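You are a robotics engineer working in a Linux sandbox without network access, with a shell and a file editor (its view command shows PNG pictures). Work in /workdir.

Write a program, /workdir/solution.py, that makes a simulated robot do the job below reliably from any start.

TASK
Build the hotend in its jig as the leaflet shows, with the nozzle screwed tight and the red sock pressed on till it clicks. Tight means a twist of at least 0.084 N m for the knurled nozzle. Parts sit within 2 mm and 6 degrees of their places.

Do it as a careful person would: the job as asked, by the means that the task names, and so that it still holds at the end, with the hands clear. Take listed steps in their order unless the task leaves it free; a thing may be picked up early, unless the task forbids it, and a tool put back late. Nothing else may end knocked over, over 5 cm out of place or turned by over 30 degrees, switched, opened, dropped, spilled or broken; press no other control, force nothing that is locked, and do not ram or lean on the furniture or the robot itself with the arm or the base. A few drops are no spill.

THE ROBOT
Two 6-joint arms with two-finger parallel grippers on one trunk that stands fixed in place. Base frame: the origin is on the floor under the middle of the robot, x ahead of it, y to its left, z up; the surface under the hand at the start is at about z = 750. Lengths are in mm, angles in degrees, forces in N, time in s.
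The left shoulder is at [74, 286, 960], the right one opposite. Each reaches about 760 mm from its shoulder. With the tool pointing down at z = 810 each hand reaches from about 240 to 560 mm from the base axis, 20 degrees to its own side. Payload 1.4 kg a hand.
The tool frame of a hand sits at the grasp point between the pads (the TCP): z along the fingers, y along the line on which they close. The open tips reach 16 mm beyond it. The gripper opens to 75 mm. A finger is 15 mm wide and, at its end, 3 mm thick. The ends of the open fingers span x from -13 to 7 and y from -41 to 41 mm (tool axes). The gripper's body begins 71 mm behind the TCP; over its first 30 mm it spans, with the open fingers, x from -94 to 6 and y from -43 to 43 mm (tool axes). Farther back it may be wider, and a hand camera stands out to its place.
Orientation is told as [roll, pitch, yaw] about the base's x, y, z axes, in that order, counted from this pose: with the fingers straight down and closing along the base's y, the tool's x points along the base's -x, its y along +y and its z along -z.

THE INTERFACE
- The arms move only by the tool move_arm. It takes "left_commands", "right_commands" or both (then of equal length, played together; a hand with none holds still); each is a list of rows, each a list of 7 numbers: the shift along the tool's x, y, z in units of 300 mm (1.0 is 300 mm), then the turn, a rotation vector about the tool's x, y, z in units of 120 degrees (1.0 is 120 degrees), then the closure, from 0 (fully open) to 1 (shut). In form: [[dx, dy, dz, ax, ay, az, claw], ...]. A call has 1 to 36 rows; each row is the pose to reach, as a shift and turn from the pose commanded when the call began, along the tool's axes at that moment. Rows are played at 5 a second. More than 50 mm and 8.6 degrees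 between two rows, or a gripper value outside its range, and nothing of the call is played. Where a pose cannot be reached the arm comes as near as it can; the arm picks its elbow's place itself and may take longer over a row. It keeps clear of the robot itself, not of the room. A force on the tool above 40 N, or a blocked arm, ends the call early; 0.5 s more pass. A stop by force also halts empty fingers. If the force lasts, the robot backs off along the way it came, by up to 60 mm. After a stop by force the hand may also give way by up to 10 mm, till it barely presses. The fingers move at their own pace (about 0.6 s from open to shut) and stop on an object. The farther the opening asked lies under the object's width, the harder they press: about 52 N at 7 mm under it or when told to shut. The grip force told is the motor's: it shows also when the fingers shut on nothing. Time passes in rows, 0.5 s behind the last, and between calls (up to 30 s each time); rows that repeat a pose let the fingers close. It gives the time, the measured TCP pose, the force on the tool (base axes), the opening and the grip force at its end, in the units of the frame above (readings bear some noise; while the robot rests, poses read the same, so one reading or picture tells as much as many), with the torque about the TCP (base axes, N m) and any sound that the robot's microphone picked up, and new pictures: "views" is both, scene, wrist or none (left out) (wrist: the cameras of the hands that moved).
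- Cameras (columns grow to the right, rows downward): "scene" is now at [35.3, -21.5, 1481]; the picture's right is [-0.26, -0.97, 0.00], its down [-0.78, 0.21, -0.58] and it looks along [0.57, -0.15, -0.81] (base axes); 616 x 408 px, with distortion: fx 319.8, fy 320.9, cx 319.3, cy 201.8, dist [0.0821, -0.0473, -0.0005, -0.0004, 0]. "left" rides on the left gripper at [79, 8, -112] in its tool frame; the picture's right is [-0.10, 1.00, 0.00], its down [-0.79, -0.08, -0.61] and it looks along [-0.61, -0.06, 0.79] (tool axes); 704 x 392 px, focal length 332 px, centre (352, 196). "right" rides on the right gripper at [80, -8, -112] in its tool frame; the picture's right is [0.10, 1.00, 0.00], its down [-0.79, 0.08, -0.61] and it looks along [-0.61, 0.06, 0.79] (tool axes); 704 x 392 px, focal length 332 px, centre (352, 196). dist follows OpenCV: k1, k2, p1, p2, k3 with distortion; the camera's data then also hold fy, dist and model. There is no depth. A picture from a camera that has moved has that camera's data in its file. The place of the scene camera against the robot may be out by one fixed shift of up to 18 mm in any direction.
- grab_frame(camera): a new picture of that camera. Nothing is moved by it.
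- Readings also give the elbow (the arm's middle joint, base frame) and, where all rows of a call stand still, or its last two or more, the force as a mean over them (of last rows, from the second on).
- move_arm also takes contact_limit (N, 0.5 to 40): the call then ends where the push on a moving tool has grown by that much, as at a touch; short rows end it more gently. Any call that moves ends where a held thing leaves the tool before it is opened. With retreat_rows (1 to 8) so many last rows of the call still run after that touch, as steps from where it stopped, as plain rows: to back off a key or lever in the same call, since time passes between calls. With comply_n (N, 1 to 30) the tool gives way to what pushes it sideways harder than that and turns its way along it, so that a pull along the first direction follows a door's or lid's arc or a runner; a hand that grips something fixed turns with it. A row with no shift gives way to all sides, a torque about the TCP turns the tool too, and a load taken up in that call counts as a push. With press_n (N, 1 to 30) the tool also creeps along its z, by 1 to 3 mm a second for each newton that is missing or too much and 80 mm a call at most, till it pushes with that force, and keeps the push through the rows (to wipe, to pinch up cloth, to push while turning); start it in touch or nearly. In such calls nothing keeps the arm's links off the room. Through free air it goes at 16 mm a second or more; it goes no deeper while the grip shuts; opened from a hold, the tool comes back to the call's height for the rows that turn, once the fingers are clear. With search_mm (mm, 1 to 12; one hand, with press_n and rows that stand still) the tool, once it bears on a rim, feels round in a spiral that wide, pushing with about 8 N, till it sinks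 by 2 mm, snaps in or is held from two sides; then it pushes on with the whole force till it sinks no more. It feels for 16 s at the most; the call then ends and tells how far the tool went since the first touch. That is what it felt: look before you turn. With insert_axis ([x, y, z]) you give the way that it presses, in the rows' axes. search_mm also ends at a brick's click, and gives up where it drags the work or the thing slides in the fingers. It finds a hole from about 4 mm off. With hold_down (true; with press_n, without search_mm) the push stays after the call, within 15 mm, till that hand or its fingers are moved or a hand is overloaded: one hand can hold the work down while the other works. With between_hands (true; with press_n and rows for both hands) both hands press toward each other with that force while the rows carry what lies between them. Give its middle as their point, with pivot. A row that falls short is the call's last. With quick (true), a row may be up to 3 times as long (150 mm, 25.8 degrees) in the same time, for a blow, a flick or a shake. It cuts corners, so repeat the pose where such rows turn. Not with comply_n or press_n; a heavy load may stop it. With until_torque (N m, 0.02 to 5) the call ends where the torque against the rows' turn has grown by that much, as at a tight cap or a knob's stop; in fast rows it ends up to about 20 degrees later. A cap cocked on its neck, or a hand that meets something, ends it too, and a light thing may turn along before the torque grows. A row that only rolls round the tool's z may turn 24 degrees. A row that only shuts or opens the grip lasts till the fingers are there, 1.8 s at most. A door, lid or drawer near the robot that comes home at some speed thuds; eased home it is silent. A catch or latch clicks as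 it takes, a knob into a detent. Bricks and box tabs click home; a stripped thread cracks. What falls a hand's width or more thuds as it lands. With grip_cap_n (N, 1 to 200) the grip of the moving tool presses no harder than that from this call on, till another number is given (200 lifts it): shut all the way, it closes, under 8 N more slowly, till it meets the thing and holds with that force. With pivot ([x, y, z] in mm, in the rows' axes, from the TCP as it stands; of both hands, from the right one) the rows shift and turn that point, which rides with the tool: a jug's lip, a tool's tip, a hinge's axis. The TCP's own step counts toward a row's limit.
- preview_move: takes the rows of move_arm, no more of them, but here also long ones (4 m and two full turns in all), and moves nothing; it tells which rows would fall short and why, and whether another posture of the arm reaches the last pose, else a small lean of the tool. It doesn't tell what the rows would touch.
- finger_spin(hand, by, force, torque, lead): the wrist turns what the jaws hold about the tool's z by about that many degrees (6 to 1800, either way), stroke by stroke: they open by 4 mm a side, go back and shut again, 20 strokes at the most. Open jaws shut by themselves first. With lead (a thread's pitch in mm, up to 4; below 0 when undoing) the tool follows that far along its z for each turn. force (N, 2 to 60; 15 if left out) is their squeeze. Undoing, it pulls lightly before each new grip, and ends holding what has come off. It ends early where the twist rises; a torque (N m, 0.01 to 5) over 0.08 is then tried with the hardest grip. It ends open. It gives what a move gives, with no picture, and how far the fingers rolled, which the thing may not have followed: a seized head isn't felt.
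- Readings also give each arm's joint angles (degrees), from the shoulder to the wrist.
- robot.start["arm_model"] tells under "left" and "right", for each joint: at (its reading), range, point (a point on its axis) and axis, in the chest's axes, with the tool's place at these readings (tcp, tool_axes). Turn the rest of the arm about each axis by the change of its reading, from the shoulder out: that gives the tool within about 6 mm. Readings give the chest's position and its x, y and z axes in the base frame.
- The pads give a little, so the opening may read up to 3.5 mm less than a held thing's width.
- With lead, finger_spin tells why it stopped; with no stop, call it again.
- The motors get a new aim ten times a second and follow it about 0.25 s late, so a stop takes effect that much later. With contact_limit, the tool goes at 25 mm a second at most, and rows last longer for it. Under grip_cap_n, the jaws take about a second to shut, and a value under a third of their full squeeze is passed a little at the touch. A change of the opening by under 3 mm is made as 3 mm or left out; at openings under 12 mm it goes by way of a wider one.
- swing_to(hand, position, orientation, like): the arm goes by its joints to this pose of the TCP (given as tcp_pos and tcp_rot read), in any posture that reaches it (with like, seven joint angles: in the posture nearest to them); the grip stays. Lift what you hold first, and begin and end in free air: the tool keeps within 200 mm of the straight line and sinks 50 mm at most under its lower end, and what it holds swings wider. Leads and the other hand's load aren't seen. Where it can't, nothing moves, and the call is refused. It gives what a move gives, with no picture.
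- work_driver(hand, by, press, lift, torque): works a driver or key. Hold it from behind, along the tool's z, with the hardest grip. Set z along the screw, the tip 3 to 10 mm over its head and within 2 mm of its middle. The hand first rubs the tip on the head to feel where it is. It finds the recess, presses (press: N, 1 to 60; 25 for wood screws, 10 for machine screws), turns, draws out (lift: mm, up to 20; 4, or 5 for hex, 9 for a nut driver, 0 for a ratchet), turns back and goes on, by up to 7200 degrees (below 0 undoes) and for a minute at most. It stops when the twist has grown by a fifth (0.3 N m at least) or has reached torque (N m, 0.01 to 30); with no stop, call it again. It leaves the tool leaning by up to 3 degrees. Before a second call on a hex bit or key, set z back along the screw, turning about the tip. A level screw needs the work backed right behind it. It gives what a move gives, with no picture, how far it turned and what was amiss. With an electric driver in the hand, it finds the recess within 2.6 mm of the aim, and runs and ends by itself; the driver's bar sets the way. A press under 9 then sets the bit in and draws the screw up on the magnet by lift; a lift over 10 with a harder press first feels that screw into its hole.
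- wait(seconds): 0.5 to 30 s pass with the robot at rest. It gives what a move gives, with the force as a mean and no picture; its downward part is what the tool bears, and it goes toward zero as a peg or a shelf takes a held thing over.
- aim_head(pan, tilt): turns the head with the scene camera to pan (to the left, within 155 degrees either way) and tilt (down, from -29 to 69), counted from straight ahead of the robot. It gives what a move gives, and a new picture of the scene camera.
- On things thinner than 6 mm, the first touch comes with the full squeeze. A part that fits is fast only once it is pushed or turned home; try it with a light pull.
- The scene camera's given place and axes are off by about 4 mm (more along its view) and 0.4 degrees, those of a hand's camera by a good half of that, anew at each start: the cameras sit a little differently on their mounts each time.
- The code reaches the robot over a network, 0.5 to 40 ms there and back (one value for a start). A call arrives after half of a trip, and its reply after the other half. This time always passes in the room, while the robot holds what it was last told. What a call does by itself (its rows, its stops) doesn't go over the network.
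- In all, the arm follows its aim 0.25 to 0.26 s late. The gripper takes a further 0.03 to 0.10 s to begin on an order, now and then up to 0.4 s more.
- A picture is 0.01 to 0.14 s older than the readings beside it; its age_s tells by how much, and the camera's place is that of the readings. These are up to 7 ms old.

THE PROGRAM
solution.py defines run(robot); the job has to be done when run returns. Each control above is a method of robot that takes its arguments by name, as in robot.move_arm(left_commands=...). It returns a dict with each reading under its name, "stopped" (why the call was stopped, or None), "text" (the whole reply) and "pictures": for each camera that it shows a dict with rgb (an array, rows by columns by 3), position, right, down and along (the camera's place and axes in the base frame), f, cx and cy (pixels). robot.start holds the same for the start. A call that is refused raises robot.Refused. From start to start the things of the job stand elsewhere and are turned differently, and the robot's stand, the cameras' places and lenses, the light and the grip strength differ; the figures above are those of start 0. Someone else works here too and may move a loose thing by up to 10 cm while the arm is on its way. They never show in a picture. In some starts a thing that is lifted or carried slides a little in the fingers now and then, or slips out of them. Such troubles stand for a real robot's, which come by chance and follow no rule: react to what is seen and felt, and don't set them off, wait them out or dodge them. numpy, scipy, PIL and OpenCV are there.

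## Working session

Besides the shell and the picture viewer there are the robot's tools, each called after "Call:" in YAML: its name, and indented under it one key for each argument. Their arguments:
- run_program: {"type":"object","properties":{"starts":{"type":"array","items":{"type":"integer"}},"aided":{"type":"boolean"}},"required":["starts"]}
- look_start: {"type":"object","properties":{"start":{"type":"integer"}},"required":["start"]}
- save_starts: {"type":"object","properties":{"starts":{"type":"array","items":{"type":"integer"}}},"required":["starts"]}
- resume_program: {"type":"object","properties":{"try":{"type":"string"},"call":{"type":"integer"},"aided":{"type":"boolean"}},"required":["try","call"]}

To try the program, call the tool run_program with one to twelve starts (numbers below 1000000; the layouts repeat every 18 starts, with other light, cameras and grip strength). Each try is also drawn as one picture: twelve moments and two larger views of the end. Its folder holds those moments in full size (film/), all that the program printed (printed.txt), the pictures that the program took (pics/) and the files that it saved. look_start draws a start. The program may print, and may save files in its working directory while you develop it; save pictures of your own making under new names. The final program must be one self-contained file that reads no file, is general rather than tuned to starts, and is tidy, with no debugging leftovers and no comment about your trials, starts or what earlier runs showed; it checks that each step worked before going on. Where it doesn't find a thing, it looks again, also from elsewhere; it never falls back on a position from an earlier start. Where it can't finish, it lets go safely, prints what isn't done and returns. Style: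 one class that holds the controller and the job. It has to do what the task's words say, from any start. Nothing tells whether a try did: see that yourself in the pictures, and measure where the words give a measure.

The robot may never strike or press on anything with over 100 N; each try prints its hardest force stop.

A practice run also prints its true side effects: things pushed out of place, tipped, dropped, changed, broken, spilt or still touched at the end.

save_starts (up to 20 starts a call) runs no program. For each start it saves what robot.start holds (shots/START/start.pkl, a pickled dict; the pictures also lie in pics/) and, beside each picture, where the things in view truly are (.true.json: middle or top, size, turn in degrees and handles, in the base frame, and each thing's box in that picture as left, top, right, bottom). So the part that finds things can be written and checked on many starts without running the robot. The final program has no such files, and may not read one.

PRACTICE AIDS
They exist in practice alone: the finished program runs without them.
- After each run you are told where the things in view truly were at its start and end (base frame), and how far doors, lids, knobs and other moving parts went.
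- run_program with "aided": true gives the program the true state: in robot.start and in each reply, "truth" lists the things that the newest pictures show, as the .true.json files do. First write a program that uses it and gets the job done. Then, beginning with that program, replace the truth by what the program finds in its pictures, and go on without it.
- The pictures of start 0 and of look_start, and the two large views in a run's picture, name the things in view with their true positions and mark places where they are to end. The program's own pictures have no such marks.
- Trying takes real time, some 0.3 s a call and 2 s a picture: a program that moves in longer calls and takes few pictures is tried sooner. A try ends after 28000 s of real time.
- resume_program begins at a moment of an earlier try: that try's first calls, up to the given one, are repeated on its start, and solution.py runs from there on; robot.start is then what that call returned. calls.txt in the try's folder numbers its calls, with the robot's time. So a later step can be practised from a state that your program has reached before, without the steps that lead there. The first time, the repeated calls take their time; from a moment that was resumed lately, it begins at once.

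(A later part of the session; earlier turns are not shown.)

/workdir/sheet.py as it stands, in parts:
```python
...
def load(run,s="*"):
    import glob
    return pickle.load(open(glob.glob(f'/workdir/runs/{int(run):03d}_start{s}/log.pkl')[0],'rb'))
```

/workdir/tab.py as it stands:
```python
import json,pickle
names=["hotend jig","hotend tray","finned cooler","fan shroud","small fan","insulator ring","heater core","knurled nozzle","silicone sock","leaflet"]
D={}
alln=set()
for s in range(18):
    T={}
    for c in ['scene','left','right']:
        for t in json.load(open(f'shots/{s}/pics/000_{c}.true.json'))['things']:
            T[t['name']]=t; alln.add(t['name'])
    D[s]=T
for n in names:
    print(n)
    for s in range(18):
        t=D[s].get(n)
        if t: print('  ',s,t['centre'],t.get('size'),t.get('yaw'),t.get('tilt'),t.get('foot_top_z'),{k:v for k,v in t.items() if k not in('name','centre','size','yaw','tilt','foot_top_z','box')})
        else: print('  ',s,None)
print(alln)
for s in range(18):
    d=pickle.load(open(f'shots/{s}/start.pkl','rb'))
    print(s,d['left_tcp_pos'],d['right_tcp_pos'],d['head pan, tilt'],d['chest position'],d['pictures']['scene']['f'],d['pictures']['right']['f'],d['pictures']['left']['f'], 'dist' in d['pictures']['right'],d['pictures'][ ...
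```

```bash
cd /workdir; cat vis0.py m_jig.py m_parts.py m_fin.py sheet.py; python3 tab.py
```

```text
"offline helpers for measuring shapes"
from geo import *
class Pic:
    def __init__(s,p):
        s.rgb=p['rgb']; s.im=np.sqrt(p['rgb'].astype(np.float32)+4)*16; s.f=p['f']; s.c=np.array([p['cx'],p['cy']])-0.5
        s.pose=frame(p['position'],Rotation.from_matrix(np.array([p['right'],p['down'],p['along']]).T).as_matrix())
        s.im=p['rgb'].astype(np.float32)
    def px(s,P): return P[...,:2]/P[...,2:]*s.f+s.c
def samples(pic,shape,T,others=(),step=3.):
    "T: object in camera frame"
    E=apply(T,shape.edges); N=shape.normals@T[:3,:3].T
    side=(N*E[:,:1]).sum(2); keep=np.nonzero((shape.sharp|(side[:,0]*side[:,1]<0))&(E[:,:,2].min(1)>20))[0]
    uv=pic.px(E[keep]); L=np.linalg.norm(uv[:,1]-uv[:,0],axis=1)
    cum=np.cumsum(L); at=np.arange(step/2,cum[-1],step); k=np.searchsorted(cum,at); t=1-(cum[k]-at)/L[k]
    idx=keep[k]; P=E[idx,0]+t[:,None]*(E[idx,1]-E[idx,0]); tang=unit(uv[k,1]-uv[k,0]); n=tang[:,::-1]*[1,-1]
    u=pic.px(P); ok=(u>3).all(1)&(u<np.array(pic.im.shape[1::-1])-4).all(1)
    idx,t,P,n=idx[ok],t[ok],P[ok],n[ok]
    tri=np.concatenate([apply(T,shape.triangles)]+[apply(To,o.triangles) for o,To in others]); mat=np.concatenate([shape.materials]+[o.materials for o,_ in others])
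    nor=unit(np.cross(tri[:,1]-tri[:,0],tri[:,2]-tri[:,0]))
    ray=P/P[:,2:]; sh=np.c_[n,np.zeros(len(n))]*0.04/pic.f
    d1,i1=cast(tri,ray+sh); d2,i2=cast(tri,ray-sh)
    vis=np.minimum(d1,d2)>P[:,2]-0.3
    dif=(np.abs(d1-d2)>0.8)|(np.abs((nor[i1]*nor[i2]).sum(1))<0.85)|(mat[i1]!=mat[i2])
    ok=vis&dif
    return idx[ok],t[ok],n[ok]
def pts(shape,idx,t): return shape.edges[idx,0]+t[:,None]*(shape.edges[idx,1]-shape.edges[idx,0])
def search(pic,u,n,R,sig):
    s=np.arange(-R-1,R+1.01,0.5); tg=n[:,::-1]*[1,-1]; prof=0
    for a in(-1,0,1):
        g=(u[:,None]+s[None,:,None]*n[:,None]+a*tg[:,None]).astype(np.float32)
        prof=prof+cv2.remap(pic.im,g[...,0],g[...,1],cv2.INTER_CUBIC,borderMode=cv2.BORDER_REPLICATE)/3
    G=np.linalg.norm(prof[:,2:]-prof[:,:-2],axis=2); s=s[1:-1]
    m=G[:,1:-1]; pk=(m>=G[:,:-2])&(m>G[:,2:])
    pos=s[1:-1]+0.5*np.clip((G[:,2:]-G[:,:-2])/np.maximum(2*(2*m-G[:,2:]-G[:,:-2]),1e-6),-.5,.5)
    q=m*m/(m*m+15**2)
    sc=pk*q*np.exp(-pos**2/2/sig**2); k=sc.argmax(1); r=np.arange(len(u))
    return pos[r,k],q[r,k]*pk[r,k]
def jac(pic,P,n,origin):
    g=np.c_[n,-(n*P[:,:2]/P[:,2:]).sum(1)]*pic.f/P[:,2:]
    return g,np.c_[g,np.cross(P-origin,g)]
def fit(pic,shape,T,others=(),sigs=(8,6,4,3,2,1.5,1,1,.7,.7),prior=None):
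    T0=T
    for k,sig in enumerate(sigs):
        if k%3==0: idx,t,n=samples(pic,shape,T,others)
        P=apply(T,pts(shape,idx,t)); r,q=search(pic,pic.px(P),n,int(2*sig+1),sig)
        g,J=jac(pic,P,n,T[:3,3]); x=np.zeros(6); Pi=np.diag([1/30**2]*3+[1/0.1**2]*3) if prior is None else prior
        for _ in range(4):
            e=r-J@x; w=q/(1+(e/(0.6*sig))**2)**2/sig**2*0.3
            H=J.T@(J*w[:,None]); x=np.linalg.solve(H+Pi,J.T@(w*r)-Pi@offset(T,T0))
        T=nudged(T,x)
    return T,float(np.mean(q*np.exp(-e**2/2/0.6**2))),H
def draw(pic,items,z=4,pad=25,others=(),gamma=0.8):
    U=[pic.px(apply(T,pts(sh,*samples(pic,sh,T,[o for o in items if o[0] is not sh]+list(others),1.5)[:2]))) for sh,T in items]
    A=np.concatenate(U); lo=np.maximum(A.min(0)-pad,0).astype(int); hi=(A.max(0)+pad).astype(int)
    im=cv2.resize((255*(pic.rgb[lo[1]:hi[1],lo[0]:hi[0],::-1]/255.)**gamma).astype(np.uint8),None,fx=z,fy=z,interpolation=cv2.INTER_CUBIC)
    for u,c in zip(U,[(0,255,255),(255,0,255),(0,255,0),(255,255,0),(0,128,255)]*3):
        for p in (u-lo+0.5)*z-0.5: cv2.circle(im,(int(p[0]*8),int(p[1]*8)),6,c,-1,cv2.LINE_AA,3)
    return np.ascontiguousarray(im[::-1,::-1])
def coarse(pic,shape,T,R=40,others=()):
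    "shift in the picture that best matches oriented edges"
    idx,t,n=samples(pic,shape,T,others,3); u=np.round(pic.px(apply(T,pts(shape,idx,t)))).astype(int)
    if not hasattr(pic,'M'):
        g=cv2.GaussianBlur(pic.im,(0,0),.8); gx=cv2.Sobel(g,-1,1,0)/8; gy=cv2.Sobel(g,-1,0,1)/8
        xx,xy,yy=[(p*q).sum(2) for p,q in((gx,gx),(gx,gy),(gy,gy))]; pic.M=[]
        for a in np.arange(12)*np.pi/12:
            m=np.sqrt(np.maximum((xx-yy)*np.float32(np.cos(2*a))+2*xy*np.float32(np.sin(2*a)),0)); pic.M.append(np.pad(cv2.GaussianBlur(m/(m+6),(0,0),.8),60))
    M=pic.M; u=u+60-R
    b=np.round(np.arctan2(n[:,1],n[:,0])/np.pi*12).astype(int)%12
    S=sum(M[k][p[1]:p[1]+2*R+1,p[0]:p[0]+2*R+1] for k,p in zip(b,u))/len(u)
    y,x=np.unravel_index(S.argmax(),S.shape); d=np.array([x-R,y-R])/pic.f
    c=T[:3,3]; c2=unit(c/c[2]+np.r_[d,0]); Rr=Rotation.from_rotvec(np.cross(unit(c),c2)).as_matrix()
    return frame(rotation=Rr)@T,S.max()
def bundle(views,make,par,free,rounds=(1.5,1,1,.7,.7,.5),fixed_pose=False):
    "views: list of [pic,T,others]; refine shape parameters"
    par=dict(par); first=dict(par)
    for sig in rounds:
        sh=make(**par); D=[make(**{**par,k:par[k]+0.01}) for k in free]; m=len(free); A=np.zeros((m,m)); b=np.zeros(m)
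        for v in views:
            pic,T,oth=v; T,sc,_=fit(pic,sh,T,oth,(sig,sig)); v[1]=T
            idx,t,n=samples(pic,sh,T,oth,2); P0=pts(sh,idx,t); P=apply(T,P0); r,q=search(pic,pic.px(P),n,int(2*sig+1),sig)
            g,J=jac(pic,P,n,T[:3,3]); w=q/(1+(r/(0.8*sig))**2)**2
            K=np.array([(g*((pts(d,idx,t)-P0)@T[:3,:3].T)).sum(1)/0.01 if len(d.edges)==len(sh.edges) else 0*r for d in D]).T
            H=J.T@(J*w[:,None])+np.diag([1e-3]*3+[100]*3); Pj=np.linalg.solve(H,J.T*w); K=K-J@(Pj@K); r=r-J@(Pj@r)
            A+=K.T@(K*w[:,None]); b+=K.T@(w*r)
        x=np.linalg.solve(A+np.eye(m)*2,b)
        for k,d in zip(free,x): par[k]+=d
    print(",".join("%s=%.2f"%(k,par[k]) for k in free),"| weak:",[k for k,s in zip(free,np.sqrt(np.diag(np.linalg.inv(A+np.eye(m)*0.01)))) if s>0.25])
    return par
def best(pic,sh,T,others=(),R=40,n=4,rng=np.random.default_rng(0)):
    out=[]
    for k in range(n):
        T1=T if k==0 else nudged(T,np.r_[unit(T[:3,3])*rng.normal()*6,rng.normal(size=3)*0.035])
        try:
            T1,s=coarse(pic,sh,T1,R,others); T1,sc,H=fit(pic,sh,T1,others,(3,3,2,2,1.5,1,1,.7,.7)); out.append((sc,k,T1,H))
        except Exception as e: pass
    return max(out) if out else (0,0,T,None)
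from vis0 import *; from sheet import *
def jig(bl=90,bw=70,bh=14,kl=50,kw=45,kh=30,ky=7,kc=3,pl=37.4,pw=31.6,pz=27,py=7,hr=8,tl=30,tw=4.6,ty=27.2,tz=44,ll=58,lw=8.8,ly=-27.3):
    return Shape((0,slab(bl,bw,0,bh)),
      (1,[oblong(kl,kw,bh,ky,kc),oblong(kl,kw,kh,ky,kc),oblong(pl,pw,kh,py,.3),oblong(pl,pw,pz,py,.3),oblong(1,1,pz,py,.3)]),
      (2,lathe((hr,pz+.05),(0,pz+.05),y=py)),(1,slab(tl,tw,kh-1,tz,ty)),(2,slab(ll,lw,bh-1,bh+.1,ly)))
if __name__=='__main__':
    import inspect
    par={k:v.default for k,v in inspect.signature(jig).parameters.items()}
    L=load(4); V=[]; sh=jig(); ims=[]
    for i in range(14,20):
        pic=Pic(L[i]['pictures']['right']); T=inverse(pic.pose)@frame([517,-348,750],turn(Z,-83))
        T,s=coarse(pic,sh,T); T,sc,H=fit(pic,sh,T,sigs=(4,3,3,2,2,1.5)); V.append([pic,T,()]); print(i,s,sc)
    par=bundle(V,jig,par,[k for k in par if k not in('bl','bw')],rounds=(3,3,2,2,1.5,1.5,1,1,.7,.7))
    sh=jig(**par)
    sheet([draw(v[0],[(sh,v[1])],3,5) for v in V],3,'v/a.png')
from vis0 import *; from sheet import *; from m_fin import tool
import inspect,sys
def fingers(w):
    return Shape(*[(9,capped(*[np.array([[f,s*w/2,z],[b,s*(w/2+i),z],[b,s*(w/2+i+2),z],[f,s*(w/2+o),z]]) for z,f,b,o,i in((16,4.5,-7,2.9,0),(-11,4.7,-26.5,7.6,0),(-42,5.1,-62,20.4,2.9),(-62,5.1,-90,27,3))])) for s in(1,-1)])
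def cooler(sr=7,sh=10,fl=36,fw=30,fh=13,l=30,w=22,top=44,p=3.8,t=1.6,br=5.5,bh=48,hr=3.2,c=1.5):
    return Shape((0,lathe((0,0),(sr,0),(sr,sh))),(0,slab(fl,fw,sh,fh,0,c)),*[(0,slab(l,w,top-k*p-t,top-k*p,0,c)) for k in range(8)],(1,slab(l-6,w-6,fh,top-1)),
      (0,lathe((br,top),(br,bh),(hr,bh),(hr,top),(0,top))))
def uwall(W,H,r,zc,gap,y0,y1):
    a0=np.arcsin(min(gap/2/r,.999)); A=np.linspace(a0,2*np.pi-a0,17); inner=[(gap/2,H)]+[(r*np.sin(a),zc+r*np.cos(a)) for a in A]+[(-gap/2,H)]
    outer=[(W/2,H)]*4+[(W/2,0)]*5+[(0,0)]+[(-W/2,0)]*5+[(-W/2,H)]*4
    return [np.array([[i[0],y0,i[1]],[o[0],y0,o[1]],[o[0],y1,o[1]],[i[0],y1,i[1]]]) for i,o in zip(inner,outer)]
def box(x0,x1,y0,y1,z0,z1): return [q+[(x0+x1)/2,0,0] for q in slab(x1-x0,y1-y0,z0,z1,(y0+y1)/2)]
def shroud(W=37,H=27,h=22,yb=21,yb2=18.5,ym2=-5,ym=-7.5,yf2=-18.5,yf=-21,wi=31,wf=31,r=13,zc=17,g=17,g2=23,fz=2):
    return Shape((3,capped(*uwall(W,H,r,zc,g,yb2,yb))),(3,capped(*uwall(W,H,r,zc,g,ym,ym2))),(3,capped(*uwall(W,h,r,zc,g2,yf,yf2))),
      *[(3,[q*[s,1,1] for q in b]) for s in(1,-1) for b in(box(wi/2,W/2,ym2,yb2,0,H),box(wf/2,W/2,yf2,ym,0,h))],(3,box(-wf/2,wf/2,yf2,ym,0,fz)))
def stand(loops): return [q[:,[0,2,1]] for q in loops]
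def fan(l=30,t=10,c=2.5,hr=5.5,h=30,sl=36,sw=15,sh=5):
    return Shape((4,stand(slab(l,h,-t/2,t/2,h/2,c))),(5,stand(lathe((hr,-t/2-.1),(0,-t/2-.1),y=15))),(2,slab(sl,sw,0,sh)))
def ring(r=9,h=10,ri=6): return Shape((6,lathe((ri,0),(r,0),(r,h),(ri,h),(ri,0))))
def core(r=10,h=16,sh=4,sr=5.5,ri=3.5): return Shape((7,lathe((ri,0),(sr,0),(sr,sh),(r,sh),(r,h),(ri,h),(ri,0))))
def nozzle(sr=2.8,k0=30,k1=39,kr=6.4,cr=3,c1=41,h=44,tr=6,ti=4,th=22): return Shape((0,lathe((0,0),(sr,0),(sr,k0))),(8,lathe((sr,k0),(kr,k0),(kr,k1),(cr,k1),(cr,c1),(.5,h),(0,h))),(2,lathe((tr,0),(tr,th),(ti,th),(ti,0))))
def sock(r=13,h=22,ri=10.2,hr=4,hz=20): return Shape((10,lathe((ri,0),(r,0),(r,h),(hr,h),(hr,hz),(ri,hz),(ri,0))))
def tray(l=320,w=96,h=8,fz=4,t=3,c=8): return Shape((11,[oblong(l,w,0,0,c),oblong(l,w,h,0,c),oblong(l-2*t,w-2*t,h,0,c-t),oblong(l-2*t,w-2*t,fz,0,c-t),oblong(1,1,fz,0,.3)]))
def defaults(f): return {k:v.default for k,v in inspect.signature(f).parameters.items()}
def measure(f,name,views,fixed,n=6,z=4,over={},rounds=(2,2,1.5,1.5,1,1,.7,.7),R=40):
    V=[]; par={**defaults(f),**over}; sh=f(**par); cache={}
    for run,s,i in views:
        if (run,s) not in cache: cache[run,s]=load(run,s)
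        L=cache[run,s]; r=L[i]; h=[c for c in r['pictures'] if c!='scene'][0]; t=[t for t in r['truth'] if t['name']==name][0]
        pic=Pic(r['pictures'][h]); W=frame([*t['centre'][:2],t['foot_top_z'][0]],turn(Z,t['yaw'])); oth=[(fingers(r[h+'_width']),inverse(pic.pose)@tool(r,h))]
        sc,k,T,H=best(pic,sh,inverse(pic.pose)@W,oth,R,n); V.append([pic,T,oth])
    par=bundle(V,f,par,[k for k in par if k not in fixed],rounds); sh=f(**par)
    return [draw(v[0],[(sh,v[1])],z,6,v[2]) for v in V]
if __name__=='__main__':
    a=measure(cooler,'finned cooler',[(4,0,i) for i in(21,22,23,24,25)],('fl','fw','bh'))
    b=measure(shroud,'fan shroud',[(4,0,i) for i in(27,28,29,30,31)],('W','yb','yf'),z=3.2)
    sheet(a+b,5,'v/a.png')
from vis0 import *; from sheet import *; from kin import rpy2R
import inspect
def fingers(w,zt=16,f0=4.5,b0=-5,o0=2,f1=5,b1=-20,o1=7,f2=6,b2=-42,o2=20,f3=6,b3=-75,o3=27,i2=0,i3=1,z1=-6,z2=-35,z3=-50):
    S=[]
    for s in(1,-1):
        L=[np.array([[f,s*(w/2+i),z],[b,s*(w/2+i),z],[b,s*(w/2+min(o,3+i)+.01),z],[f,s*(w/2+o),z]]) for z,f,b,o,i in((zt,f0,b0,o0,0),(z1,f1,b1,o1,0),(z2,f2,b2,o2,i2),(z3,f3,b3,o3,i3))]
        S.append((9,capped(*L)))
    return Shape(*S)
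def tool(r,h): return frame(r[h+'_tcp_pos'],rpy2R(r[h+'_tcp_rot']))
if __name__=='__main__':
    par={k:v.default for k,v in inspect.signature(fingers).parameters.items() if k!='w'}
    L=load(6); ims=[]
    for i,r in enumerate(L):
        if r.get('tag')=='f' and round(r[list(r['pictures'])[0]+'_width']) in(30,75):
            h=list(r['pictures'])[0]; pic=Pic(r['pictures'][h]); T=inverse(pic.pose)@tool(r,h); print(h,inverse(T).round(3)[:3].tolist())
            pic.rgb=pic.rgb; ims.append(draw(pic,[(fingers(r[h+'_width']),T)],2,15,gamma=.55))
    for i in(6,):
        r=L[i]; pic=Pic(r['pictures']['left']); T=inverse(pic.pose)@tool(r,'right'); sh=fingers(r['right_width']); T,_=coarse(pic,sh,T,50); ims.append(draw(pic,[(sh,T)],3,15,gamma=.55))
    sheet([ims[0],ims[2],ims[1],ims[4]],2,'v/a.png')
import pickle,cv2,numpy as np,sys
def sheet(ims,cols,out):
    h=max(i.shape[0] for i in ims); w=max(i.shape[1] for i in ims)
    ims=[cv2.copyMakeBorder(i,0,h-i.shape[0],0,w-i.shape[1],0) for i in ims]
    while len(ims)%cols: ims.append(np.zeros_like(ims[0]))
    cv2.imwrite(out,np.vstack([np.hstack(ims[i:i+cols]) for i in range(0,len(ims),cols)]))
def get(log,i,cam=None,crop=None,z=1):
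    P=log[i]['pictures']; cam=cam or [c for c in P if c!='scene'][0]
    im=P[cam]['rgb'][:,:,::-1]
    if cam!='scene': im=im[::-1,::-1]
    if crop: im=im[crop[1]:crop[3],crop[0]:crop[2]]
    im=cv2.resize(np.ascontiguousarray(im),None,fx=z,fy=z,interpolation=cv2.INTER_CUBIC)
    cv2.putText(im,str(i),(3,18),0,0.6,(0,255,255),2); return im
def load(run,s="*"):
    import glob
    return pickle.load(open(glob.glob(f'/workdir/runs/{int(run):03d}_start{s}/log.pkl')[0],'rb'))
hotend jig
   0 [517.0, -348.0, 772.0] [90.0, 70.0, 45.0] -83.0 0 [750.0, 795.0] {}
   1 [511.0, -311.0, 772.0] [90.0, 70.0, 45.0] -22.0 0 [750.0, 795.0] {}
   2 [445.0, -193.0, 772.0] [90.0, 70.0, 45.0] 167.0 0 [750.0, 795.0] {}
   3 [486.0, -222.0, 772.0] [90.0, 70.0, 45.0] 26.0 0 [750.0, 795.0] {}
   4 [526.0, -277.0, 772.0] [90.0, 70.0, 45.0] -102.0 0 [750.0, 795.0] {}
   5 [438.0, -274.0, 772.0] [90.0, 70.0, 45.0] 163.0 0 [750.0, 795.0] {}
   6 [381.0, -174.0, 772.0] [90.0, 70.0, 45.0] -120.0 0 [750.0, 795.0] {}
   7 [485.0, -265.0, 772.0] [90.0, 70.0, 45.0] -45.0 0 [750.0, 795.0] {}
   8 [535.0, -284.0, 772.0] [90.0, 70.0, 45.0] -148.0 0 [750.0, 795.0] {}
   9 [493.0, -93.0, 772.0] [90.0, 70.0, 45.0] 180.0 0 [750.0, 795.0] {}
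   10 [503.0, -211.0, 772.0] [90.0, 70.0, 45.0] -128.0 0 [750.0, 795.0] {}
   11 [478.0, -140.0, 772.0] [90.0, 70.0, 45.0] -90.0 0 [750.0, 795.0] {}
   12 [481.0, -137.0, 772.0] [90.0, 70.0, 45.0] 17.0 0 [750.0, 795.0] {}
   13 [482.0, -217.0, 772.0] [90.0, 70.0, 45.0] 166.0 0 [750.0, 795.0] {}
   14 [415.0, -122.0, 772.0] [90.0, 70.0, 45.0] -136.0 0 [750.0, 795.0] {}
   15 [501.0, -272.0, 772.0] [90.0, 70.0, 45.0] -126.0 0 [750.0, 795.0] {}
   16 [430.0, -345.0, 772.0] [90.0, 70.0, 45.0] -22.0 0 [750.0, 795.0] {}
   17 [501.0, -92.0, 772.0] [90.0, 70.0, 45.0] -177.0 0 [750.0, 795.0] {}
hotend tray
   0 [531.0, -50.0, 763.0] [320.0, 96.0, 26.0] -86.0 0 [750.0, 776.0] {}
   1 [534.0, -52.0, 763.0] [320.0, 96.0, 26.0] -92.0 0 [750.0, 776.0] {}
   2 [479.0, 55.0, 763.0] [320.0, 96.0, 26.0] -90.0 0 [750.0, 776.0] {}
   3 [479.0, 5.0, 763.0] [320.0, 96.0, 26.0] -90.0 0 [750.0, 776.0] {}
   4 [529.0, -45.0, 763.0] [320.0, 96.0, 26.0] -90.0 0 [750.0, 776.0] {}
   5 [432.0, -49.0, 763.0] [320.0, 96.0, 26.0] -89.0 0 [750.0, 776.0] {}
   6 [429.0, 105.0, 763.0] [320.0, 96.0, 26.0] -90.0 0 [750.0, 776.0] {}
   7 [529.0, 5.0, 763.0] [320.0, 96.0, 26.0] -90.0 0 [750.0, 776.0] {}
   8 [529.0, 5.0, 763.0] [320.0, 96.0, 26.0] -90.0 0 [750.0, 776.0] {}
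   9 [479.0, 155.0, 763.0] [320.0, 96.0, 26.0] -90.0 0 [750.0, 776.0] {}
   10 [529.0, 55.0, 763.0] [320.0, 96.0, 26.0] -90.0 0 [750.0, 776.0] {}
   11 [479.0, 105.0, 763.0] [320.0, 96.0, 26.0] -90.0 0 [750.0, 776.0] {}
   12 [479.0, 155.0, 763.0] [320.0, 96.0, 26.0] -90.0 0 [750.0, 776.0] {}
   13 [520.0, 54.0, 763.0] [320.0, 96.0, 26.0] -91.0 0 [750.0, 776.0] {}
   14 [429.0, 155.0, 763.0] [320.0, 96.0, 26.0] -90.0 0 [750.0, 776.0] {}
   15 [520.0, 1.0, 763.0] [320.0, 96.0, 26.0] -95.0 0 [750.0, 776.0] {}
   16 [466.0, -50.0, 763.0] [320.0, 96.0, 26.0] -90.0 0 [750.0, 776.0] {}
   17 [529.0, 155.0, 763.0] [320.0, 96.0, 26.0] -90.0 0 [750.0, 776.0] {}
finned cooler
   0 [503.0, -191.0, 778.0] [36.0, 30.0, 48.0] -74.0 0 [754.0, 802.0] {}
   1 [493.0, -185.0, 778.0] [36.0, 30.0, 48.0] 160.0 0 [754.0, 802.0] {}
   2 [479.0, -70.0, 779.0] [36.0, 30.0, 48.0] -90.0 0 [755.0, 803.0] {}
   3 [479.0, -120.0, 779.0] [36.0, 30.0, 48.0] -90.0 0 [755.0, 803.0] {}
   4 [558.0, -175.0, 778.0] [36.0, 30.0, 48.0] 109.0 0 [754.0, 802.0] {}
   5 [435.0, -174.0, 779.0] [36.0, 30.0, 48.0] -89.0 0 [755.0, 803.0] {}
   6 [370.0, -29.0, 774.0] [36.0, 30.0, 48.0] -63.0 0 [750.0, 798.0] {}
   7 [526.0, -140.0, 778.0] [36.0, 30.0, 48.0] 77.0 2 [754.0, 803.0] {}
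   8 [473.0, -87.0, 774.0] [36.0, 30.0, 48.0] 168.0 0 [750.0, 798.0] {}
   9 [514.0, 40.0, 778.0] [36.0, 30.0, 48.0] 161.0 0 [754.0, 802.0] {}
   10 [470.0, -24.0, 774.0] [36.0, 30.0, 48.0] 93.0 0 [750.0, 798.0] {}
   11 [498.0, -42.0, 778.0] [36.0, 30.0, 48.0] 149.0 1 [754.0, 803.0] {}
   12 [423.0, 8.0, 774.0] [36.0, 30.0, 48.0] -159.0 0 [750.0, 798.0] {}
   13 [518.0, -71.0, 779.0] [36.0, 30.0, 48.0] -91.0 0 [755.0, 803.0] {}
   14 [456.0, 37.0, 778.0] [36.0, 30.0, 48.0] 155.0 2 [754.0, 803.0] {}
   15 [540.0, -147.0, 778.0] [36.0, 30.0, 48.0] -18.0 0 [754.0, 802.0] {}
   16 [501.0, -195.0, 778.0] [36.0, 30.0, 48.0] 20.0 0 [754.0, 802.0] {}
   17 [579.0, -53.0, 767.0] [36.0, 30.0, 48.0] 71.0 98 [745.0, 788.0] {}
fan shroud
   0 [535.0, -112.0, 767.0] [37.0, 42.0, 27.0] -86.0 0 [754.0, 781.0] {}
   1 [521.0, -125.0, 767.0] [37.0, 42.0, 27.0] -75.0 0 [754.0, 781.0] {}
   2 [462.0, -1.0, 767.0] [37.0, 42.0, 27.0] 83.0 0 [754.0, 781.0] {}
   3 [479.0, -57.0, 767.0] [37.0, 42.0, 27.0] -90.0 0 [754.0, 781.0] {}
   4 [506.0, -131.0, 767.0] [37.0, 42.0, 27.0] -179.0 0 [754.0, 781.0] {}
   5 [433.0, -111.0, 767.0] [37.0, 42.0, 27.0] -89.0 0 [754.0, 781.0] {}
   6 [429.0, 43.0, 767.0] [37.0, 42.0, 27.0] -90.0 0 [754.0, 781.0] {}
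   7 [529.0, -57.0, 767.0] [37.0, 42.0, 27.0] -90.0 0 [754.0, 781.0] {}
   8 [529.0, -57.0, 767.0] [37.0, 42.0, 27.0] -90.0 0 [754.0, 781.0] {}
   9 [479.0, 93.0, 767.0] [37.0, 42.0, 27.0] -90.0 0 [754.0, 781.0] {}
   10 [529.0, -7.0, 767.0] [37.0, 42.0, 27.0] -90.0 0 [754.0, 781.0] {}
   11 [479.0, 43.0, 767.0] [37.0, 42.0, 27.0] -90.0 0 [754.0, 781.0] {}
   12 [497.0, 96.0, 767.0] [37.0, 42.0, 27.0] -180.0 0 [754.0, 781.0] {}
   13 [519.0, -8.0, 767.0] [37.0, 42.0, 27.0] -91.0 0 [754.0, 781.0] {}
   14 [429.0, 93.0, 767.0] [37.0, 42.0, 27.0] -90.0 0 [754.0, 781.0] {}
   15 [515.0, -60.0, 767.0] [37.0, 42.0, 27.0] -95.0 0 [754.0, 781.0] {}
   16 [467.0, -112.0, 767.0] [37.0, 42.0, 27.0] -90.0 0 [754.0, 781.0] {}
   17 [529.0, 93.0, 767.0] [37.0, 42.0, 27.0] -90.0 0 [754.0, 781.0] {}
small fan
   0 [531.0, -55.0, 769.0] [30.0, 10.0, 30.0] -86.0 1 [754.0, 784.0] {}
   1 [534.0, -57.0, 769.0] [30.0, 10.0, 30.0] -92.0 1 [754.0, 784.0] {}
   2 [479.0, 50.0, 769.0] [30.0, 10.0, 30.0] -90.0 1 [754.0, 784.0] {}
   3 [479.0, 0.0, 769.0] [30.0, 10.0, 30.0] -90.0 1 [754.0, 784.0] {}
   4 [529.0, -50.0, 769.0] [30.0, 10.0, 30.0] -90.0 1 [754.0, 784.0] {}
   5 [432.0, -54.0, 769.0] [30.0, 10.0, 30.0] -89.0 1 [754.0, 784.0] {}
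   6 [429.0, 100.0, 769.0] [30.0, 10.0, 30.0] -90.0 1 [754.0, 784.0] {}
   7 [529.0, 0.0, 769.0] [30.0, 10.0, 30.0] -90.0 1 [754.0, 784.0] {}
   8 [529.0, 0.0, 769.0] [30.0, 10.0, 30.0] -90.0 1 [754.0, 784.0] {}
   9 [479.0, 150.0, 769.0] [30.0, 10.0, 30.0] -90.0 1 [754.0, 784.0] {}
   10 [529.0, 50.0, 769.0] [30.0, 10.0, 30.0] -90.0 1 [754.0, 784.0] {}
   11 [479.0, 100.0, 769.0] [30.0, 10.0, 30.0] -90.0 1 [754.0, 784.0] {}
   12 [479.0, 150.0, 769.0] [30.0, 10.0, 30.0] -90.0 1 [754.0, 784.0] {}
   13 [520.0, 49.0, 769.0] [30.0, 10.0, 30.0] -91.0 1 [754.0, 784.0] {}
   14 [429.0, 150.0, 769.0] [30.0, 10.0, 30.0] -90.0 1 [754.0, 784.0] {}
   15 [520.0, -4.0, 769.0] [30.0, 10.0, 30.0] -95.0 1 [754.0, 784.0] {}
   16 [466.0, -55.0, 769.0] [30.0, 10.0, 30.0] -90.0 1 [754.0, 784.0] {}
   17 [529.0, 150.0, 769.0] [30.0, 10.0, 30.0] -90.0 1 [754.0, 784.0] {}
insulator ring
   0 [512.0, -6.0, 759.0] [18.0, 18.0, 10.0] -86.0 0 [754.0, 764.0] {}
   1 [520.0, -6.0, 759.0] [18.0, 18.0, 10.0] -92.0 0 [754.0, 764.0] {}
   2 [463.0, 100.0, 759.0] [18.0, 18.0, 10.0] -90.0 0 [754.0, 764.0] {}
   3 [463.0, 50.0, 759.0] [18.0, 18.0, 10.0] -90.0 0 [754.0, 764.0] {}
   4 [513.0, 0.0, 759.0] [18.0, 18.0, 10.0] -90.0 0 [754.0, 764.0] {}
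   5 [414.0, -5.0, 759.0] [18.0, 18.0, 10.0] -89.0 0 [754.0, 764.0] {}
   6 [413.0, 150.0, 759.0] [18.0, 18.0, 10.0] -90.0 0 [754.0, 764.0] {}
   7 [513.0, 50.0, 759.0] [18.0, 18.0, 10.0] -90.0 0 [754.0, 764.0] {}
   8 [513.0, 50.0, 759.0] [18.0, 18.0, 10.0] -90.0 0 [754.0, 764.0] {}
   9 [463.0, 200.0, 759.0] [18.0, 18.0, 10.0] -90.0 0 [754.0, 764.0] {}
   10 [513.0, 100.0, 759.0] [18.0, 18.0, 10.0] -90.0 0 [754.0, 764.0] {}
   11 [463.0, 150.0, 759.0] [18.0, 18.0, 10.0] -90.0 0 [754.0, 764.0] {}
   12 [463.0, 200.0, 759.0] [18.0, 18.0, 10.0] -90.0 0 [754.0, 764.0] {}
   13 [504.0, 100.0, 759.0] [18.0, 18.0, 10.0] -91.0 0 [754.0, 764.0] {}
   14 [413.0, 200.0, 759.0] [18.0, 18.0, 10.0] -90.0 0 [754.0, 764.0] {}
   15 [508.0, 48.0, 759.0] [18.0, 18.0, 10.0] -95.0 0 [754.0, 764.0] {}
   16 [450.0, -5.0, 759.0] [18.0, 18.0, 10.0] -90.0 0 [754.0, 764.0] {}
   17 [513.0, 200.0, 759.0] [18.0, 18.0, 10.0] -90.0 0 [754.0, 764.0] {}
heater core
   0 [564.0, 15.0, 762.0] [20.0, 20.0, 16.0] 80.0 5 [753.0, 771.0] {}
   1 [556.0, 27.0, 762.0] [20.0, 20.0, 16.0] -92.0 0 [754.0, 770.0] {}
   2 [441.0, 178.0, 762.0] [20.0, 20.0, 16.0] -13.0 5 [753.0, 771.0] {}
   3 [507.0, 73.0, 762.0] [20.0, 20.0, 16.0] 146.0 2 [754.0, 771.0] {}
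   4 [471.0, 66.0, 758.0] [20.0, 20.0, 16.0] 141.0 0 [750.0, 766.0] {}
   5 [465.0, 30.0, 762.0] [20.0, 20.0, 16.0] -166.0 2 [754.0, 771.0] {}
   6 [447.0, 185.0, 762.0] [20.0, 20.0, 16.0] -90.0 0 [754.0, 770.0] {}
   7 [472.0, 83.0, 760.0] [20.0, 20.0, 16.0] 20.0 25 [747.0, 772.0] {}
   8 [505.0, 186.0, 760.0] [20.0, 20.0, 16.0] 174.0 90 [746.0, 774.0] {}
   9 [422.0, 314.0, 760.0] [20.0, 20.0, 16.0] -151.0 23 [747.0, 772.0] {}
   10 [547.0, 135.0, 762.0] [20.0, 20.0, 16.0] -90.0 0 [754.0, 770.0] {}
   11 [459.0, 237.0, 762.0] [20.0, 20.0, 16.0] 88.0 0 [754.0, 770.0] {}
   12 [517.0, 203.0, 762.0] [20.0, 20.0, 16.0] 28.0 5 [753.0, 772.0] {}
   13 [505.0, 139.0, 762.0] [20.0, 20.0, 16.0] -164.0 0 [754.0, 770.0] {}
   14 [447.0, 235.0, 762.0] [20.0, 20.0, 16.0] -90.0 0 [754.0, 770.0] {}
   15 [584.0, 79.0, 760.0] [20.0, 20.0, 16.0] -51.0 25 [746.0, 773.0] {}
   16 [535.0, 62.0, 758.0] [20.0, 20.0, 16.0] -179.0 0 [750.0, 766.0] {}
   17 [561.0, 224.0, 762.0] [20.0, 20.0, 16.0] 176.0 2 [754.0, 771.0] {}
knurled nozzle
   0 [506.0, 57.0, 776.0] [13.0, 13.0, 44.0] -86.0 0 [754.0, 798.0] {}
   1 [506.0, 112.0, 761.0] [13.0, 13.0, 44.0] 134.0 105 [748.0, 774.0] {}
   2 [528.0, 102.0, 762.0] [13.0, 13.0, 44.0] 179.0 95 [753.0, 771.0] {}
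   3 [439.0, 156.0, 761.0] [13.0, 13.0, 44.0] -75.0 93 [754.0, 769.0] {}
   4 [494.0, 108.0, 762.0] [13.0, 13.0, 44.0] -7.0 93 [751.0, 772.0] {}
   5 [479.0, 109.0, 762.0] [13.0, 13.0, 44.0] 180.0 88 [754.0, 770.0] {}
   6 [483.0, 196.0, 759.0] [13.0, 13.0, 44.0] -59.0 98 [749.0, 769.0] {}
   7 [557.0, 54.0, 760.0] [13.0, 13.0, 44.0] -78.0 82 [750.0, 769.0] {}
   8 [503.0, 95.0, 761.0] [13.0, 13.0, 44.0] -8.0 92 [754.0, 768.0] {}
   9 [421.0, 207.0, 756.0] [13.0, 13.0, 44.0] -98.0 82 [746.0, 765.0] {}
   10 [491.0, 148.0, 759.0] [13.0, 13.0, 44.0] -96.0 82 [750.0, 769.0] {}
   11 [430.0, 202.0, 762.0] [13.0, 13.0, 44.0] -3.0 95 [753.0, 771.0] {}
   12 [445.0, 278.0, 760.0] [13.0, 13.0, 44.0] 15.0 82 [748.0, 771.0] {}
   13 [416.0, 179.0, 756.0] [13.0, 13.0, 44.0] -10.0 82 [746.0, 765.0] {}
   14 [485.0, 204.0, 760.0] [13.0, 13.0, 44.0] -1.0 102 [749.0, 771.0] {}
   15 [442.0, 70.0, 756.0] [13.0, 13.0, 44.0] 20.0 82 [744.0, 767.0] {}
   16 [464.0, 41.0, 759.0] [13.0, 13.0, 44.0] -162.0 82 [750.0, 769.0] {}
   17 [511.0, 263.0, 776.0] [13.0, 13.0, 44.0] -90.0 0 [754.0, 798.0] {}
silicone sock
   0 [538.0, 87.0, 765.0] [26.0, 26.0, 22.0] -86.0 0 [754.0, 776.0] {}
   1 [556.0, 84.0, 765.0] [26.0, 26.0, 22.0] -92.0 0 [754.0, 776.0] {}
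   2 [493.0, 176.0, 765.0] [26.0, 26.0, 22.0] 82.0 0 [754.0, 776.0] {}
   3 [482.0, 145.0, 765.0] [26.0, 26.0, 22.0] 100.0 0 [754.0, 776.0] {}
   4 [550.0, 64.0, 765.0] [26.0, 26.0, 22.0] 81.0 0 [754.0, 776.0] {}
   5 [444.0, 87.0, 765.0] [26.0, 26.0, 22.0] -89.0 0 [754.0, 776.0] {}
   6 [412.0, 237.0, 765.0] [26.0, 26.0, 22.0] -26.0 0 [754.0, 776.0] {}
   7 [545.0, 141.0, 765.0] [26.0, 26.0, 22.0] -90.0 0 [754.0, 776.0] {}
   8 [545.0, 141.0, 765.0] [26.0, 26.0, 22.0] -90.0 0 [754.0, 776.0] {}
   9 [496.0, 269.0, 765.0] [26.0, 26.0, 22.0] -124.0 0 [754.0, 776.0] {}
   10 [538.0, 185.0, 765.0] [26.0, 26.0, 22.0] -81.0 0 [754.0, 776.0] {}
   11 [495.0, 241.0, 765.0] [26.0, 26.0, 22.0] -90.0 0 [754.0, 776.0] {}
   12 [495.0, 291.0, 765.0] [26.0, 26.0, 22.0] -90.0 0 [754.0, 776.0] {}
   13 [542.0, 229.0, 761.0] [26.0, 26.0, 22.0] -15.0 0 [750.0, 772.0] {}
   14 [445.0, 291.0, 765.0] [26.0, 26.0, 22.0] -90.0 0 [754.0, 776.0] {}
   15 [548.0, 135.0, 765.0] [26.0, 26.0, 22.0] -95.0 0 [754.0, 776.0] {}
   16 [482.0, 86.0, 765.0] [26.0, 26.0, 22.0] -90.0 0 [754.0, 776.0] {}
   17 [545.0, 291.0, 765.0] [26.0, 26.0, 22.0] -90.0 0 [754.0, 776.0] {}
leaflet
   0 [676.0, -315.0, 919.0] [420.0, 143.0, 338.0] -90.0 0 [750.0, 1088.0] {}
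   1 [676.0, -315.0, 919.0] [420.0, 143.0, 338.0] -90.0 0 [750.0, 1088.0] {}
   2 [626.0, -215.0, 919.0] [420.0, 143.0, 338.0] -90.0 0 [750.0, 1088.0] {}
   3 [626.0, -265.0, 919.0] [420.0, 143.0, 338.0] -90.0 0 [750.0, 1088.0] {}
   4 [676.0, -315.0, 919.0] [420.0, 143.0, 338.0] -90.0 0 [750.0, 1088.0] {}
   5 [576.0, -315.0, 919.0] [420.0, 143.0, 338.0] -90.0 0 [750.0, 1088.0] {}
   6 [576.0, -165.0, 919.0] [420.0, 143.0, 338.0] -90.0 0 [750.0, 1088.0] {}
   7 [676.0, -265.0, 919.0] [420.0, 143.0, 338.0] -90.0 0 [750.0, 1088.0] {}
   8 [676.0, -265.0, 919.0] [420.0, 143.0, 338.0] -90.0 0 [750.0, 1088.0] {}
   9 [626.0, -115.0, 919.0] [420.0, 143.0, 338.0] -90.0 0 [750.0, 1088.0] {}
   10 [676.0, -215.0, 919.0] [420.0, 143.0, 338.0] -90.0 0 [750.0, 1088.0] {}
   11 [626.0, -165.0, 919.0] [420.0, 143.0, 338.0] -90.0 0 [750.0, 1088.0] {}
   12 [626.0, -115.0, 919.0] [420.0, 143.0, 338.0] -90.0 0 [750.0, 1088.0] {}
   13 [676.0, -215.0, 919.0] [420.0, 143.0, 338.0] -90.0 0 [750.0, 1088.0] {}
   14 [576.0, -115.0, 919.0] [420.0, 143.0, 338.0] -90.0 0 [750.0, 1088.0] {}
   15 [676.0, -265.0, 919.0] [420.0, 143.0, 338.0] -90.0 0 [750.0, 1088.0] {}
   16 [626.0, -315.0, 919.0] [420.0, 143.0, 338.0] -90.0 0 [750.0, 1088.0] {}
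   17 [676.0, -115.0, 919.0] [420.0, 143.0, 338.0] -90.0 0 [750.0, 1088.0] {}
{'hotend jig', 'leaflet', 'battery cell', 'fan shroud', 'silicone sock', 'small fan', 'pasted board', 'heater core', 'test fan', 'knurled nozzle', 'rough bracket', 'hotend tray', 'bench power supply volts dial', 'soldering iron cord', 'finned cooler', 'cell charger test button', 'soldering iron', 'reflow hot plate start button', 'insulator ring', 'bench power supply output button', 'insert press knob'}
0 [269.5, 55.5, 975.1] [292.1, -264.8, 1004.8] [-14.8, 54.2] [-0.1, 0.0, 959.8] 319.8 332.5 332.5 False (392, 704, 3)
1 [295.6, 408.6, 973.5] [280.1, -179.6, 1014.5] [-22.6, 55.6] [-0.1, 0.3, 959.9] 323.1 332.5 332.5 False (392, 704, 3)
2 [277.4, 448.2, 1002.5] [284.7, -173.1, 1001.5] [-10.9, 50.6] [-0.0, 0.0, 960.0] 295.4 332.5 332.5 False (392, 704, 3)
3 [281.0, 435.5, 973.9] [296.2, -150.3, 1028.5] [-11.6, 62.6] [-0.2, -0.1, 959.9] 275.7 332.5 332.5 False (392, 704, 3)
4 [292.9, 412.8, 972.5] [337.6, -203.2, 974.8] [-23.1, 55.4] [-0.0, 0.1, 959.9] 294.2 332.5 332.5 False (392, 704, 3)
5 [297.4, 408.6, 972.7] [328.1, -279.3, 999.8] [-6.2, 53.1] [0.1, 0.0, 960.0] 265.8 332.5 332.5 False (392, 704, 3)
6 [306.4, 130.2, 1004.1] [257.7, -92.3, 995.6] [9.6, 60.2] [-0.0, 0.0, 960.1] 264.6 332.5 332.5 False (392, 704, 3)
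7 [289.3, 423.7, 1004.1] [332.7, -211.9, 975.4] [-17.6, 61.4] [0.1, -0.1, 960.2] 299.1 332.5 332.5 False (392, 704, 3)
8 [288.8, 422.9, 970.8] [317.0, -234.5, 974.7] [-0.5, 54.3] [-0.1, 0.2, 960.1] 292.0 332.5 332.5 False (392, 704, 3)
9 [240.6, 487.4, 972.7] [317.9, -97.5, 975.1] [28.7, 55.0] [-0.0, 0.1, 959.8] 275.2 332.5 332.5 False (392, 704, 3)
10 [272.8, 448.9, 973.3] [291.3, -163.3, 974.7] [-1.6, 57.0] [-0.0, -0.2, 959.9] 264.8 332.5 332.5 False (392, 704, 3)
11 [255.4, 472.1, 971.9] [314.3, -112.6, 974.3] [4.6, 58.5] [0.0, 0.0, 959.9] 304.9 332.5 332.5 False (392, 704, 3)
12 [333.6, 212.9, 974.5] [318.2, -100.2, 975.5] [11.7, 58.6] [-0.1, -0.0, 960.0] 316.8 332.5 332.5 False (392, 704, 3)
13 [275.0, 448.7, 973.6] [293.5, -158.9, 975.2] [-11.7, 57.4] [0.1, -0.1, 960.0] 266.6 332.5 332.5 False (392, 704, 3)
14 [333.3, 213.9, 975.0] [312.3, -122.5, 995.5] [13.6, 60.7] [-0.0, 0.0, 960.0] 303.9 332.5 332.5 False (392, 704, 3)
15 [287.8, 421.2, 971.9] [318.9, -233.1, 974.7] [-8.0, 58.6] [-0.1, 0.2, 960.1] 303.1 332.5 332.5 False (392, 704, 3)
16 [303.0, 387.7, 974.5] [293.1, -264.9, 1032.3] [-22.3, 59.8] [0.0, -0.1, 960.0] 309.3 332.5 332.5 False (392, 704, 3)
17 [238.6, 492.3, 973.5] [261.3, -74.1, 974.8] [13.3, 56.2] [-0.3, 0.1, 960.1] 273.9 332.5 332.5 False (392, 704, 3)
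```

View /workdir/start0/pics/000_scene.png

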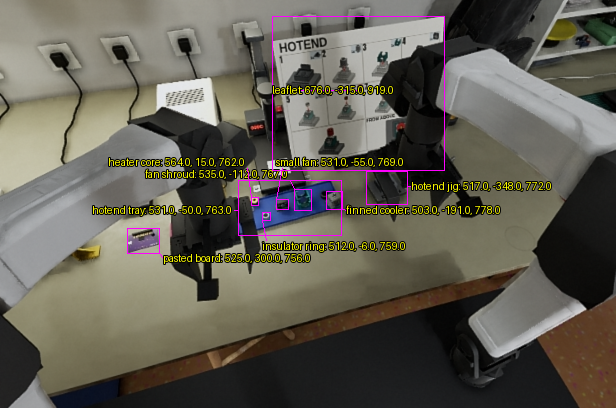

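View /workdir/start0/pics/000_right.png

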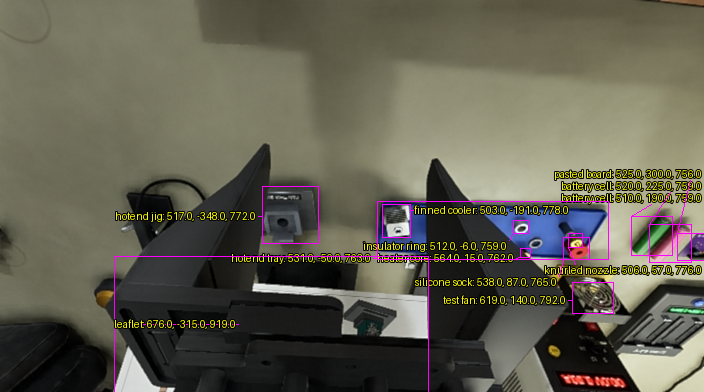

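```bash
cd /workdir; ls v runs runs/004_start0 shots/0 shots/0/pics; cat solution.py; cat an3.py; python3 -c "
import pickle
d=pickle.load(open('shots/0/start.pkl','rb'));print(d.keys());print(d['arm_model'])"
```

```text
runs:
002_start1
003_start0
004_start0
005_start14
005_start2
005_start5
006_start4

runs/004_start0:
calls.txt
film
film.png
log.pkl
pics
printed.txt
solution.py

shots/0:
pics
start.pkl

shots/0/pics:
000_left.json
000_left.png
000_left.true.json
000_right.json
000_right.png
000_right.true.json
000_scene.json
000_scene.png
000_scene.true.json

v:
a.png
b.png
c.png
m0.png
m1.png
m2.png
import sys,time; sys.path.insert(0,'/workdir')
from dev import *
def run(robot):
    d=Dev(robot)
    d.swing('left',[330,300,950],R0); d.swing('right',[330,-300,950],R0)
    d.go('right',[330,-110,880],R0,claw=1)
    d.go('left',[300,150,960],ori(-60,-30))
    for p,R in(([330,0,960],ori(-85,-52)),([330,-50,935],ori(-85,-52))):
        d.go('left',p,R,views='wrist',tag='side')
    d.go('left',[330,20,960],ori(-85,-52),claw=0)
    for yaw in(45,90,-30):
        d.go('right',[330,-110,880],ori(yaw),claw=0.6)
        d.rec(robot.grab_frame(camera='left'),'g') if 0 else d.go('left',[330,20,961],ori(-85,-52),views='wrist',tag='side')
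    d.go('left',[330,300,950],R0)
    d.go('right',[300,-200,850],ori(0,5),claw=0)
    for c in(0,.2,.4,.6,.8,1): d.go('right',[300,-200,850],claw=c,hold=3,views='wrist',tag='f')
    d.go('right',[330,-300,950],R0)
    d.go('left',[300,200,850],ori(0,5),claw=0)
    for c in(0,.2,.4,.6,.8,1): d.go('left',[300,200,850],claw=c,hold=3,views='wrist',tag='f')
    r=robot.grab_frame(camera='left'); print(r.keys(),r['text'])
    d.save()
from vis0 import *; from sheet import *; from kin import *
np.set_printoptions(precision=2,suppress=True,linewidth=200)
out=pickle.load(open('jigfits.pkl','rb'))
def skew(v): return np.array([[0,-v[2],v[1]],[v[2],0,-v[0]],[-v[1],v[0],0]])
DATA={}
for run,s in((5,2),(5,5),(5,14)):
    L=load(run,s); a=Arm(L[0]['arm_model']['right'],np.array(L[0]['chest position'])); rows=[]
    for o in out:
        if o[1]!=s: continue
        _,_,i,W,sc,T,H,C=o; r=L[i]; q=np.array(r['right_joint angles'])[IDX]
        qc,_=a.ik(*r['cmd']['right'],q); qm,_=a.ik(np.array(r['right_tcp_pos']),rpy2R(r['right_tcp_rot']),q)
        p,R,P,A=a.fk(qm,True); Wm=C@T; e=offset(W,Wm); c=Wm[:3,3]+[0,0,25]
        e[:3]+=np.cross(e[3:],[0,0,25])
        Jq=np.vstack([np.cross(A,c-P).T,A.T])*np.pi/180
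        hand=p+R@[-44,0,-100]
        masses=[(1,(P[1]+P[2])/2,1.3),(2,(P[2]+P[3])/2,1.0),(3,(P[3]+P[4])/2,.45),(4,P[5],.4),(5,hand,.8)]
        tau=np.array([sum(m*9.81e-3*np.cross(x-P[j],-Z)@A[j] for k,x,m in masses if k>=j) for j in range(6)])
        Jc=np.block([[C[:3,:3],-skew(c-C[:3,3])@C[:3,:3]*np.pi/180],[np.zeros((3,3)),C[:3,:3]*np.pi/180]])
        rows.append(dict(e=e,Jq=Jq,tau=tau,dir=np.clip((qc-qm)/0.25,-1,1),Jc=Jc,q=qm,C=C,c=c,R=R,P=P,A=A,T=T))
    DATA[s]=rows
Wt=np.diag([1/.4]*3+[1/np.radians(.25)]*3)
def cols(d,name):
    Jq=d['Jq']
    if name=='off': return Jq,[1.5]*6
    if name=='cam': return d['Jc'],[2]*3+[.3]*3
    if name=='jig': return np.eye(6)[:,[0,1,5]]*[1,1,np.pi/180],[.3,.3,.3]
    if name=='tau': return (Jq*d['tau'])[:,1:],[.3,.3,1,2,2]
    if name=='dir': return Jq*d['dir'],[.5]*6
    if name=='sgn': return (Jq*np.tanh(d['tau']/.05))[:,3:],[1]*3
    if name=='gain': return Jq*np.radians(d['q']-[0,50,60,60,90,0]),[1]*6
    if name=='f': return np.r_[d['C'][:3,2]*d['T'][2,3]/100,0,0,0][:,None],[1]
    if name=='base': return np.block([[np.eye(3),-skew(d['c']-d['P'][0])[:,:2]*np.pi/180],[np.zeros((3,3)),np.eye(3)[:,:2]*np.pi/180]]),[2,2,2,.5,.5]
    if name=='len': return np.vstack([unit(np.diff(d['P'][1:4],axis=0)).T,np.zeros((3,2))]),[1,1]
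if __name__=='__main__':
  for names in(['off','cam','jig'],['off','cam','jig','tau'],['off','cam','jig','tau','dir'],['off','cam','jig','tau','sgn'],['off','cam','jig','tau','gain'],['off','cam','jig','tau','f'],['off','cam','jig','tau','base','len'],['off','cam','jig','tau','dir','sgn','gain','f','base','len']):
    print(names)
    for s,rows in DATA.items():
        A=np.array([np.hstack([cols(d,n)[0] for n in names]) for d in rows]); sg=np.concatenate([cols(rows[0],n)[1] for n in names]); E=np.array([d['e'] for d in rows])
        Aw=(Wt@A).reshape(-1,len(sg)); Ew=(E@Wt).ravel(); w=np.ones(len(Ew))
        for _ in range(5):
            x=np.linalg.solve(Aw.T@(Aw*w[:,None])+np.diag(1/sg**2),Aw.T@(w*Ew)); w=1/(1+((Ew-Aw@x)/3)**2)
        res=E-A@x; res[:,3:]=np.degrees(res[:,3:]); print('  ',s,'rms',res.std(0))
        if len(names)>8 or names[-1] in('sgn','dir'):
            k=0;o=[]
            for n in names: m=len(cols(rows[0],n)[1]); o.append(f'{n}{x[k:k+m]}'); k+=m
            print('      ',*o)
dict_keys(['stopped', 'text', 'time', 'left_tcp_pos', 'left_tcp_rot', 'left_force', 'left_torque', 'left_width', 'left_finger_force', 'left_joint angles', 'left_elbow', 'right_tcp_pos', 'right_tcp_rot', 'right_force', 'right_torque', 'right_width', 'right_finger_force', 'right_joint angles', 'right_elbow', 'chest position', 'chest axes', 'head pan, tilt', 'pictures', 'arm_model'])
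{'left': {'at': [44.13, 17.04, 0.01, 85.94, 76.41, 90.3, 43.89], 'range': [[-148.0, 173.0], [-88.0, 118.0], [0.0, 0.0], [2.0, 175.0], [-88.0, 88.0], [2.0, 178.0], [-118.0, 118.0]], 'point': [[60.0, 300.0, -40.9], [74.3, 286.1, 0.0], [74.3, 286.1, 0.0], [129.9, 232.2, 252.4], [310.9, 56.6, 255.8], [339.8, 28.5, 182.3], [311.9, 55.9, 146.6]], 'axis': [[0.0, 0.0, -1.0], [0.6963, 0.7178, 0.0], [0.0, 0.0, 0.0], [0.6963, 0.7178, 0.0], [0.6963, 0.7178, 0.0], [0.7177, -0.6963, 0.0107], [-0.0114, 0.0037, 0.9999]], 'slides': [False, False, False, False, False, False, False], 'tcp': [269.4, 55.6, 15.1], 'tool_axes': [[-0.9999, 0.0042, -0.0114], [0.0042, 1.0, -0.0036], [0.0114, -0.0037, -0.9999]]}, 'right': {'at': [7.03, 1.13, 0.0, 97.77, 80.67, 89.61, 6.96], 'range': [[-148.0, 173.0], [-88.0, 118.0], [0.0, 0.0], [2.0, 175.0], [-88.0, 88.0], [2.0, 178.0], [-118.0, 118.0]], 'point': [[60.0, -300.0, -40.9], [79.8, -297.5, 0.0], [79.8, -297.5, 0.0], [85.0, -296.9, 263.9], [334.4, -266.1, 285.3], [374.2, -261.3, 211.6], [335.2, -265.8, 176.0]], 'axis': [[0.0, 0.0, 1.0], [-0.1224, 0.9925, 0.0], [0.0, 0.0, 0.0], [-0.1224, 0.9925, 0.0], [-0.1224, 0.9925, 0.0], [-0.9925, -0.1224, -0.0076], [0.0067, 0.0078, -0.9999]], 'slides': [False, False, False, False, False, False, False], 'tcp': [292.1, -264.9, 44.8], 'tool_axes': [[-1.0, -0.0012, -0.0067], [-0.0012, 1.0, 0.0077], [0.0067, 0.0078, -0.9999]]}}
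```

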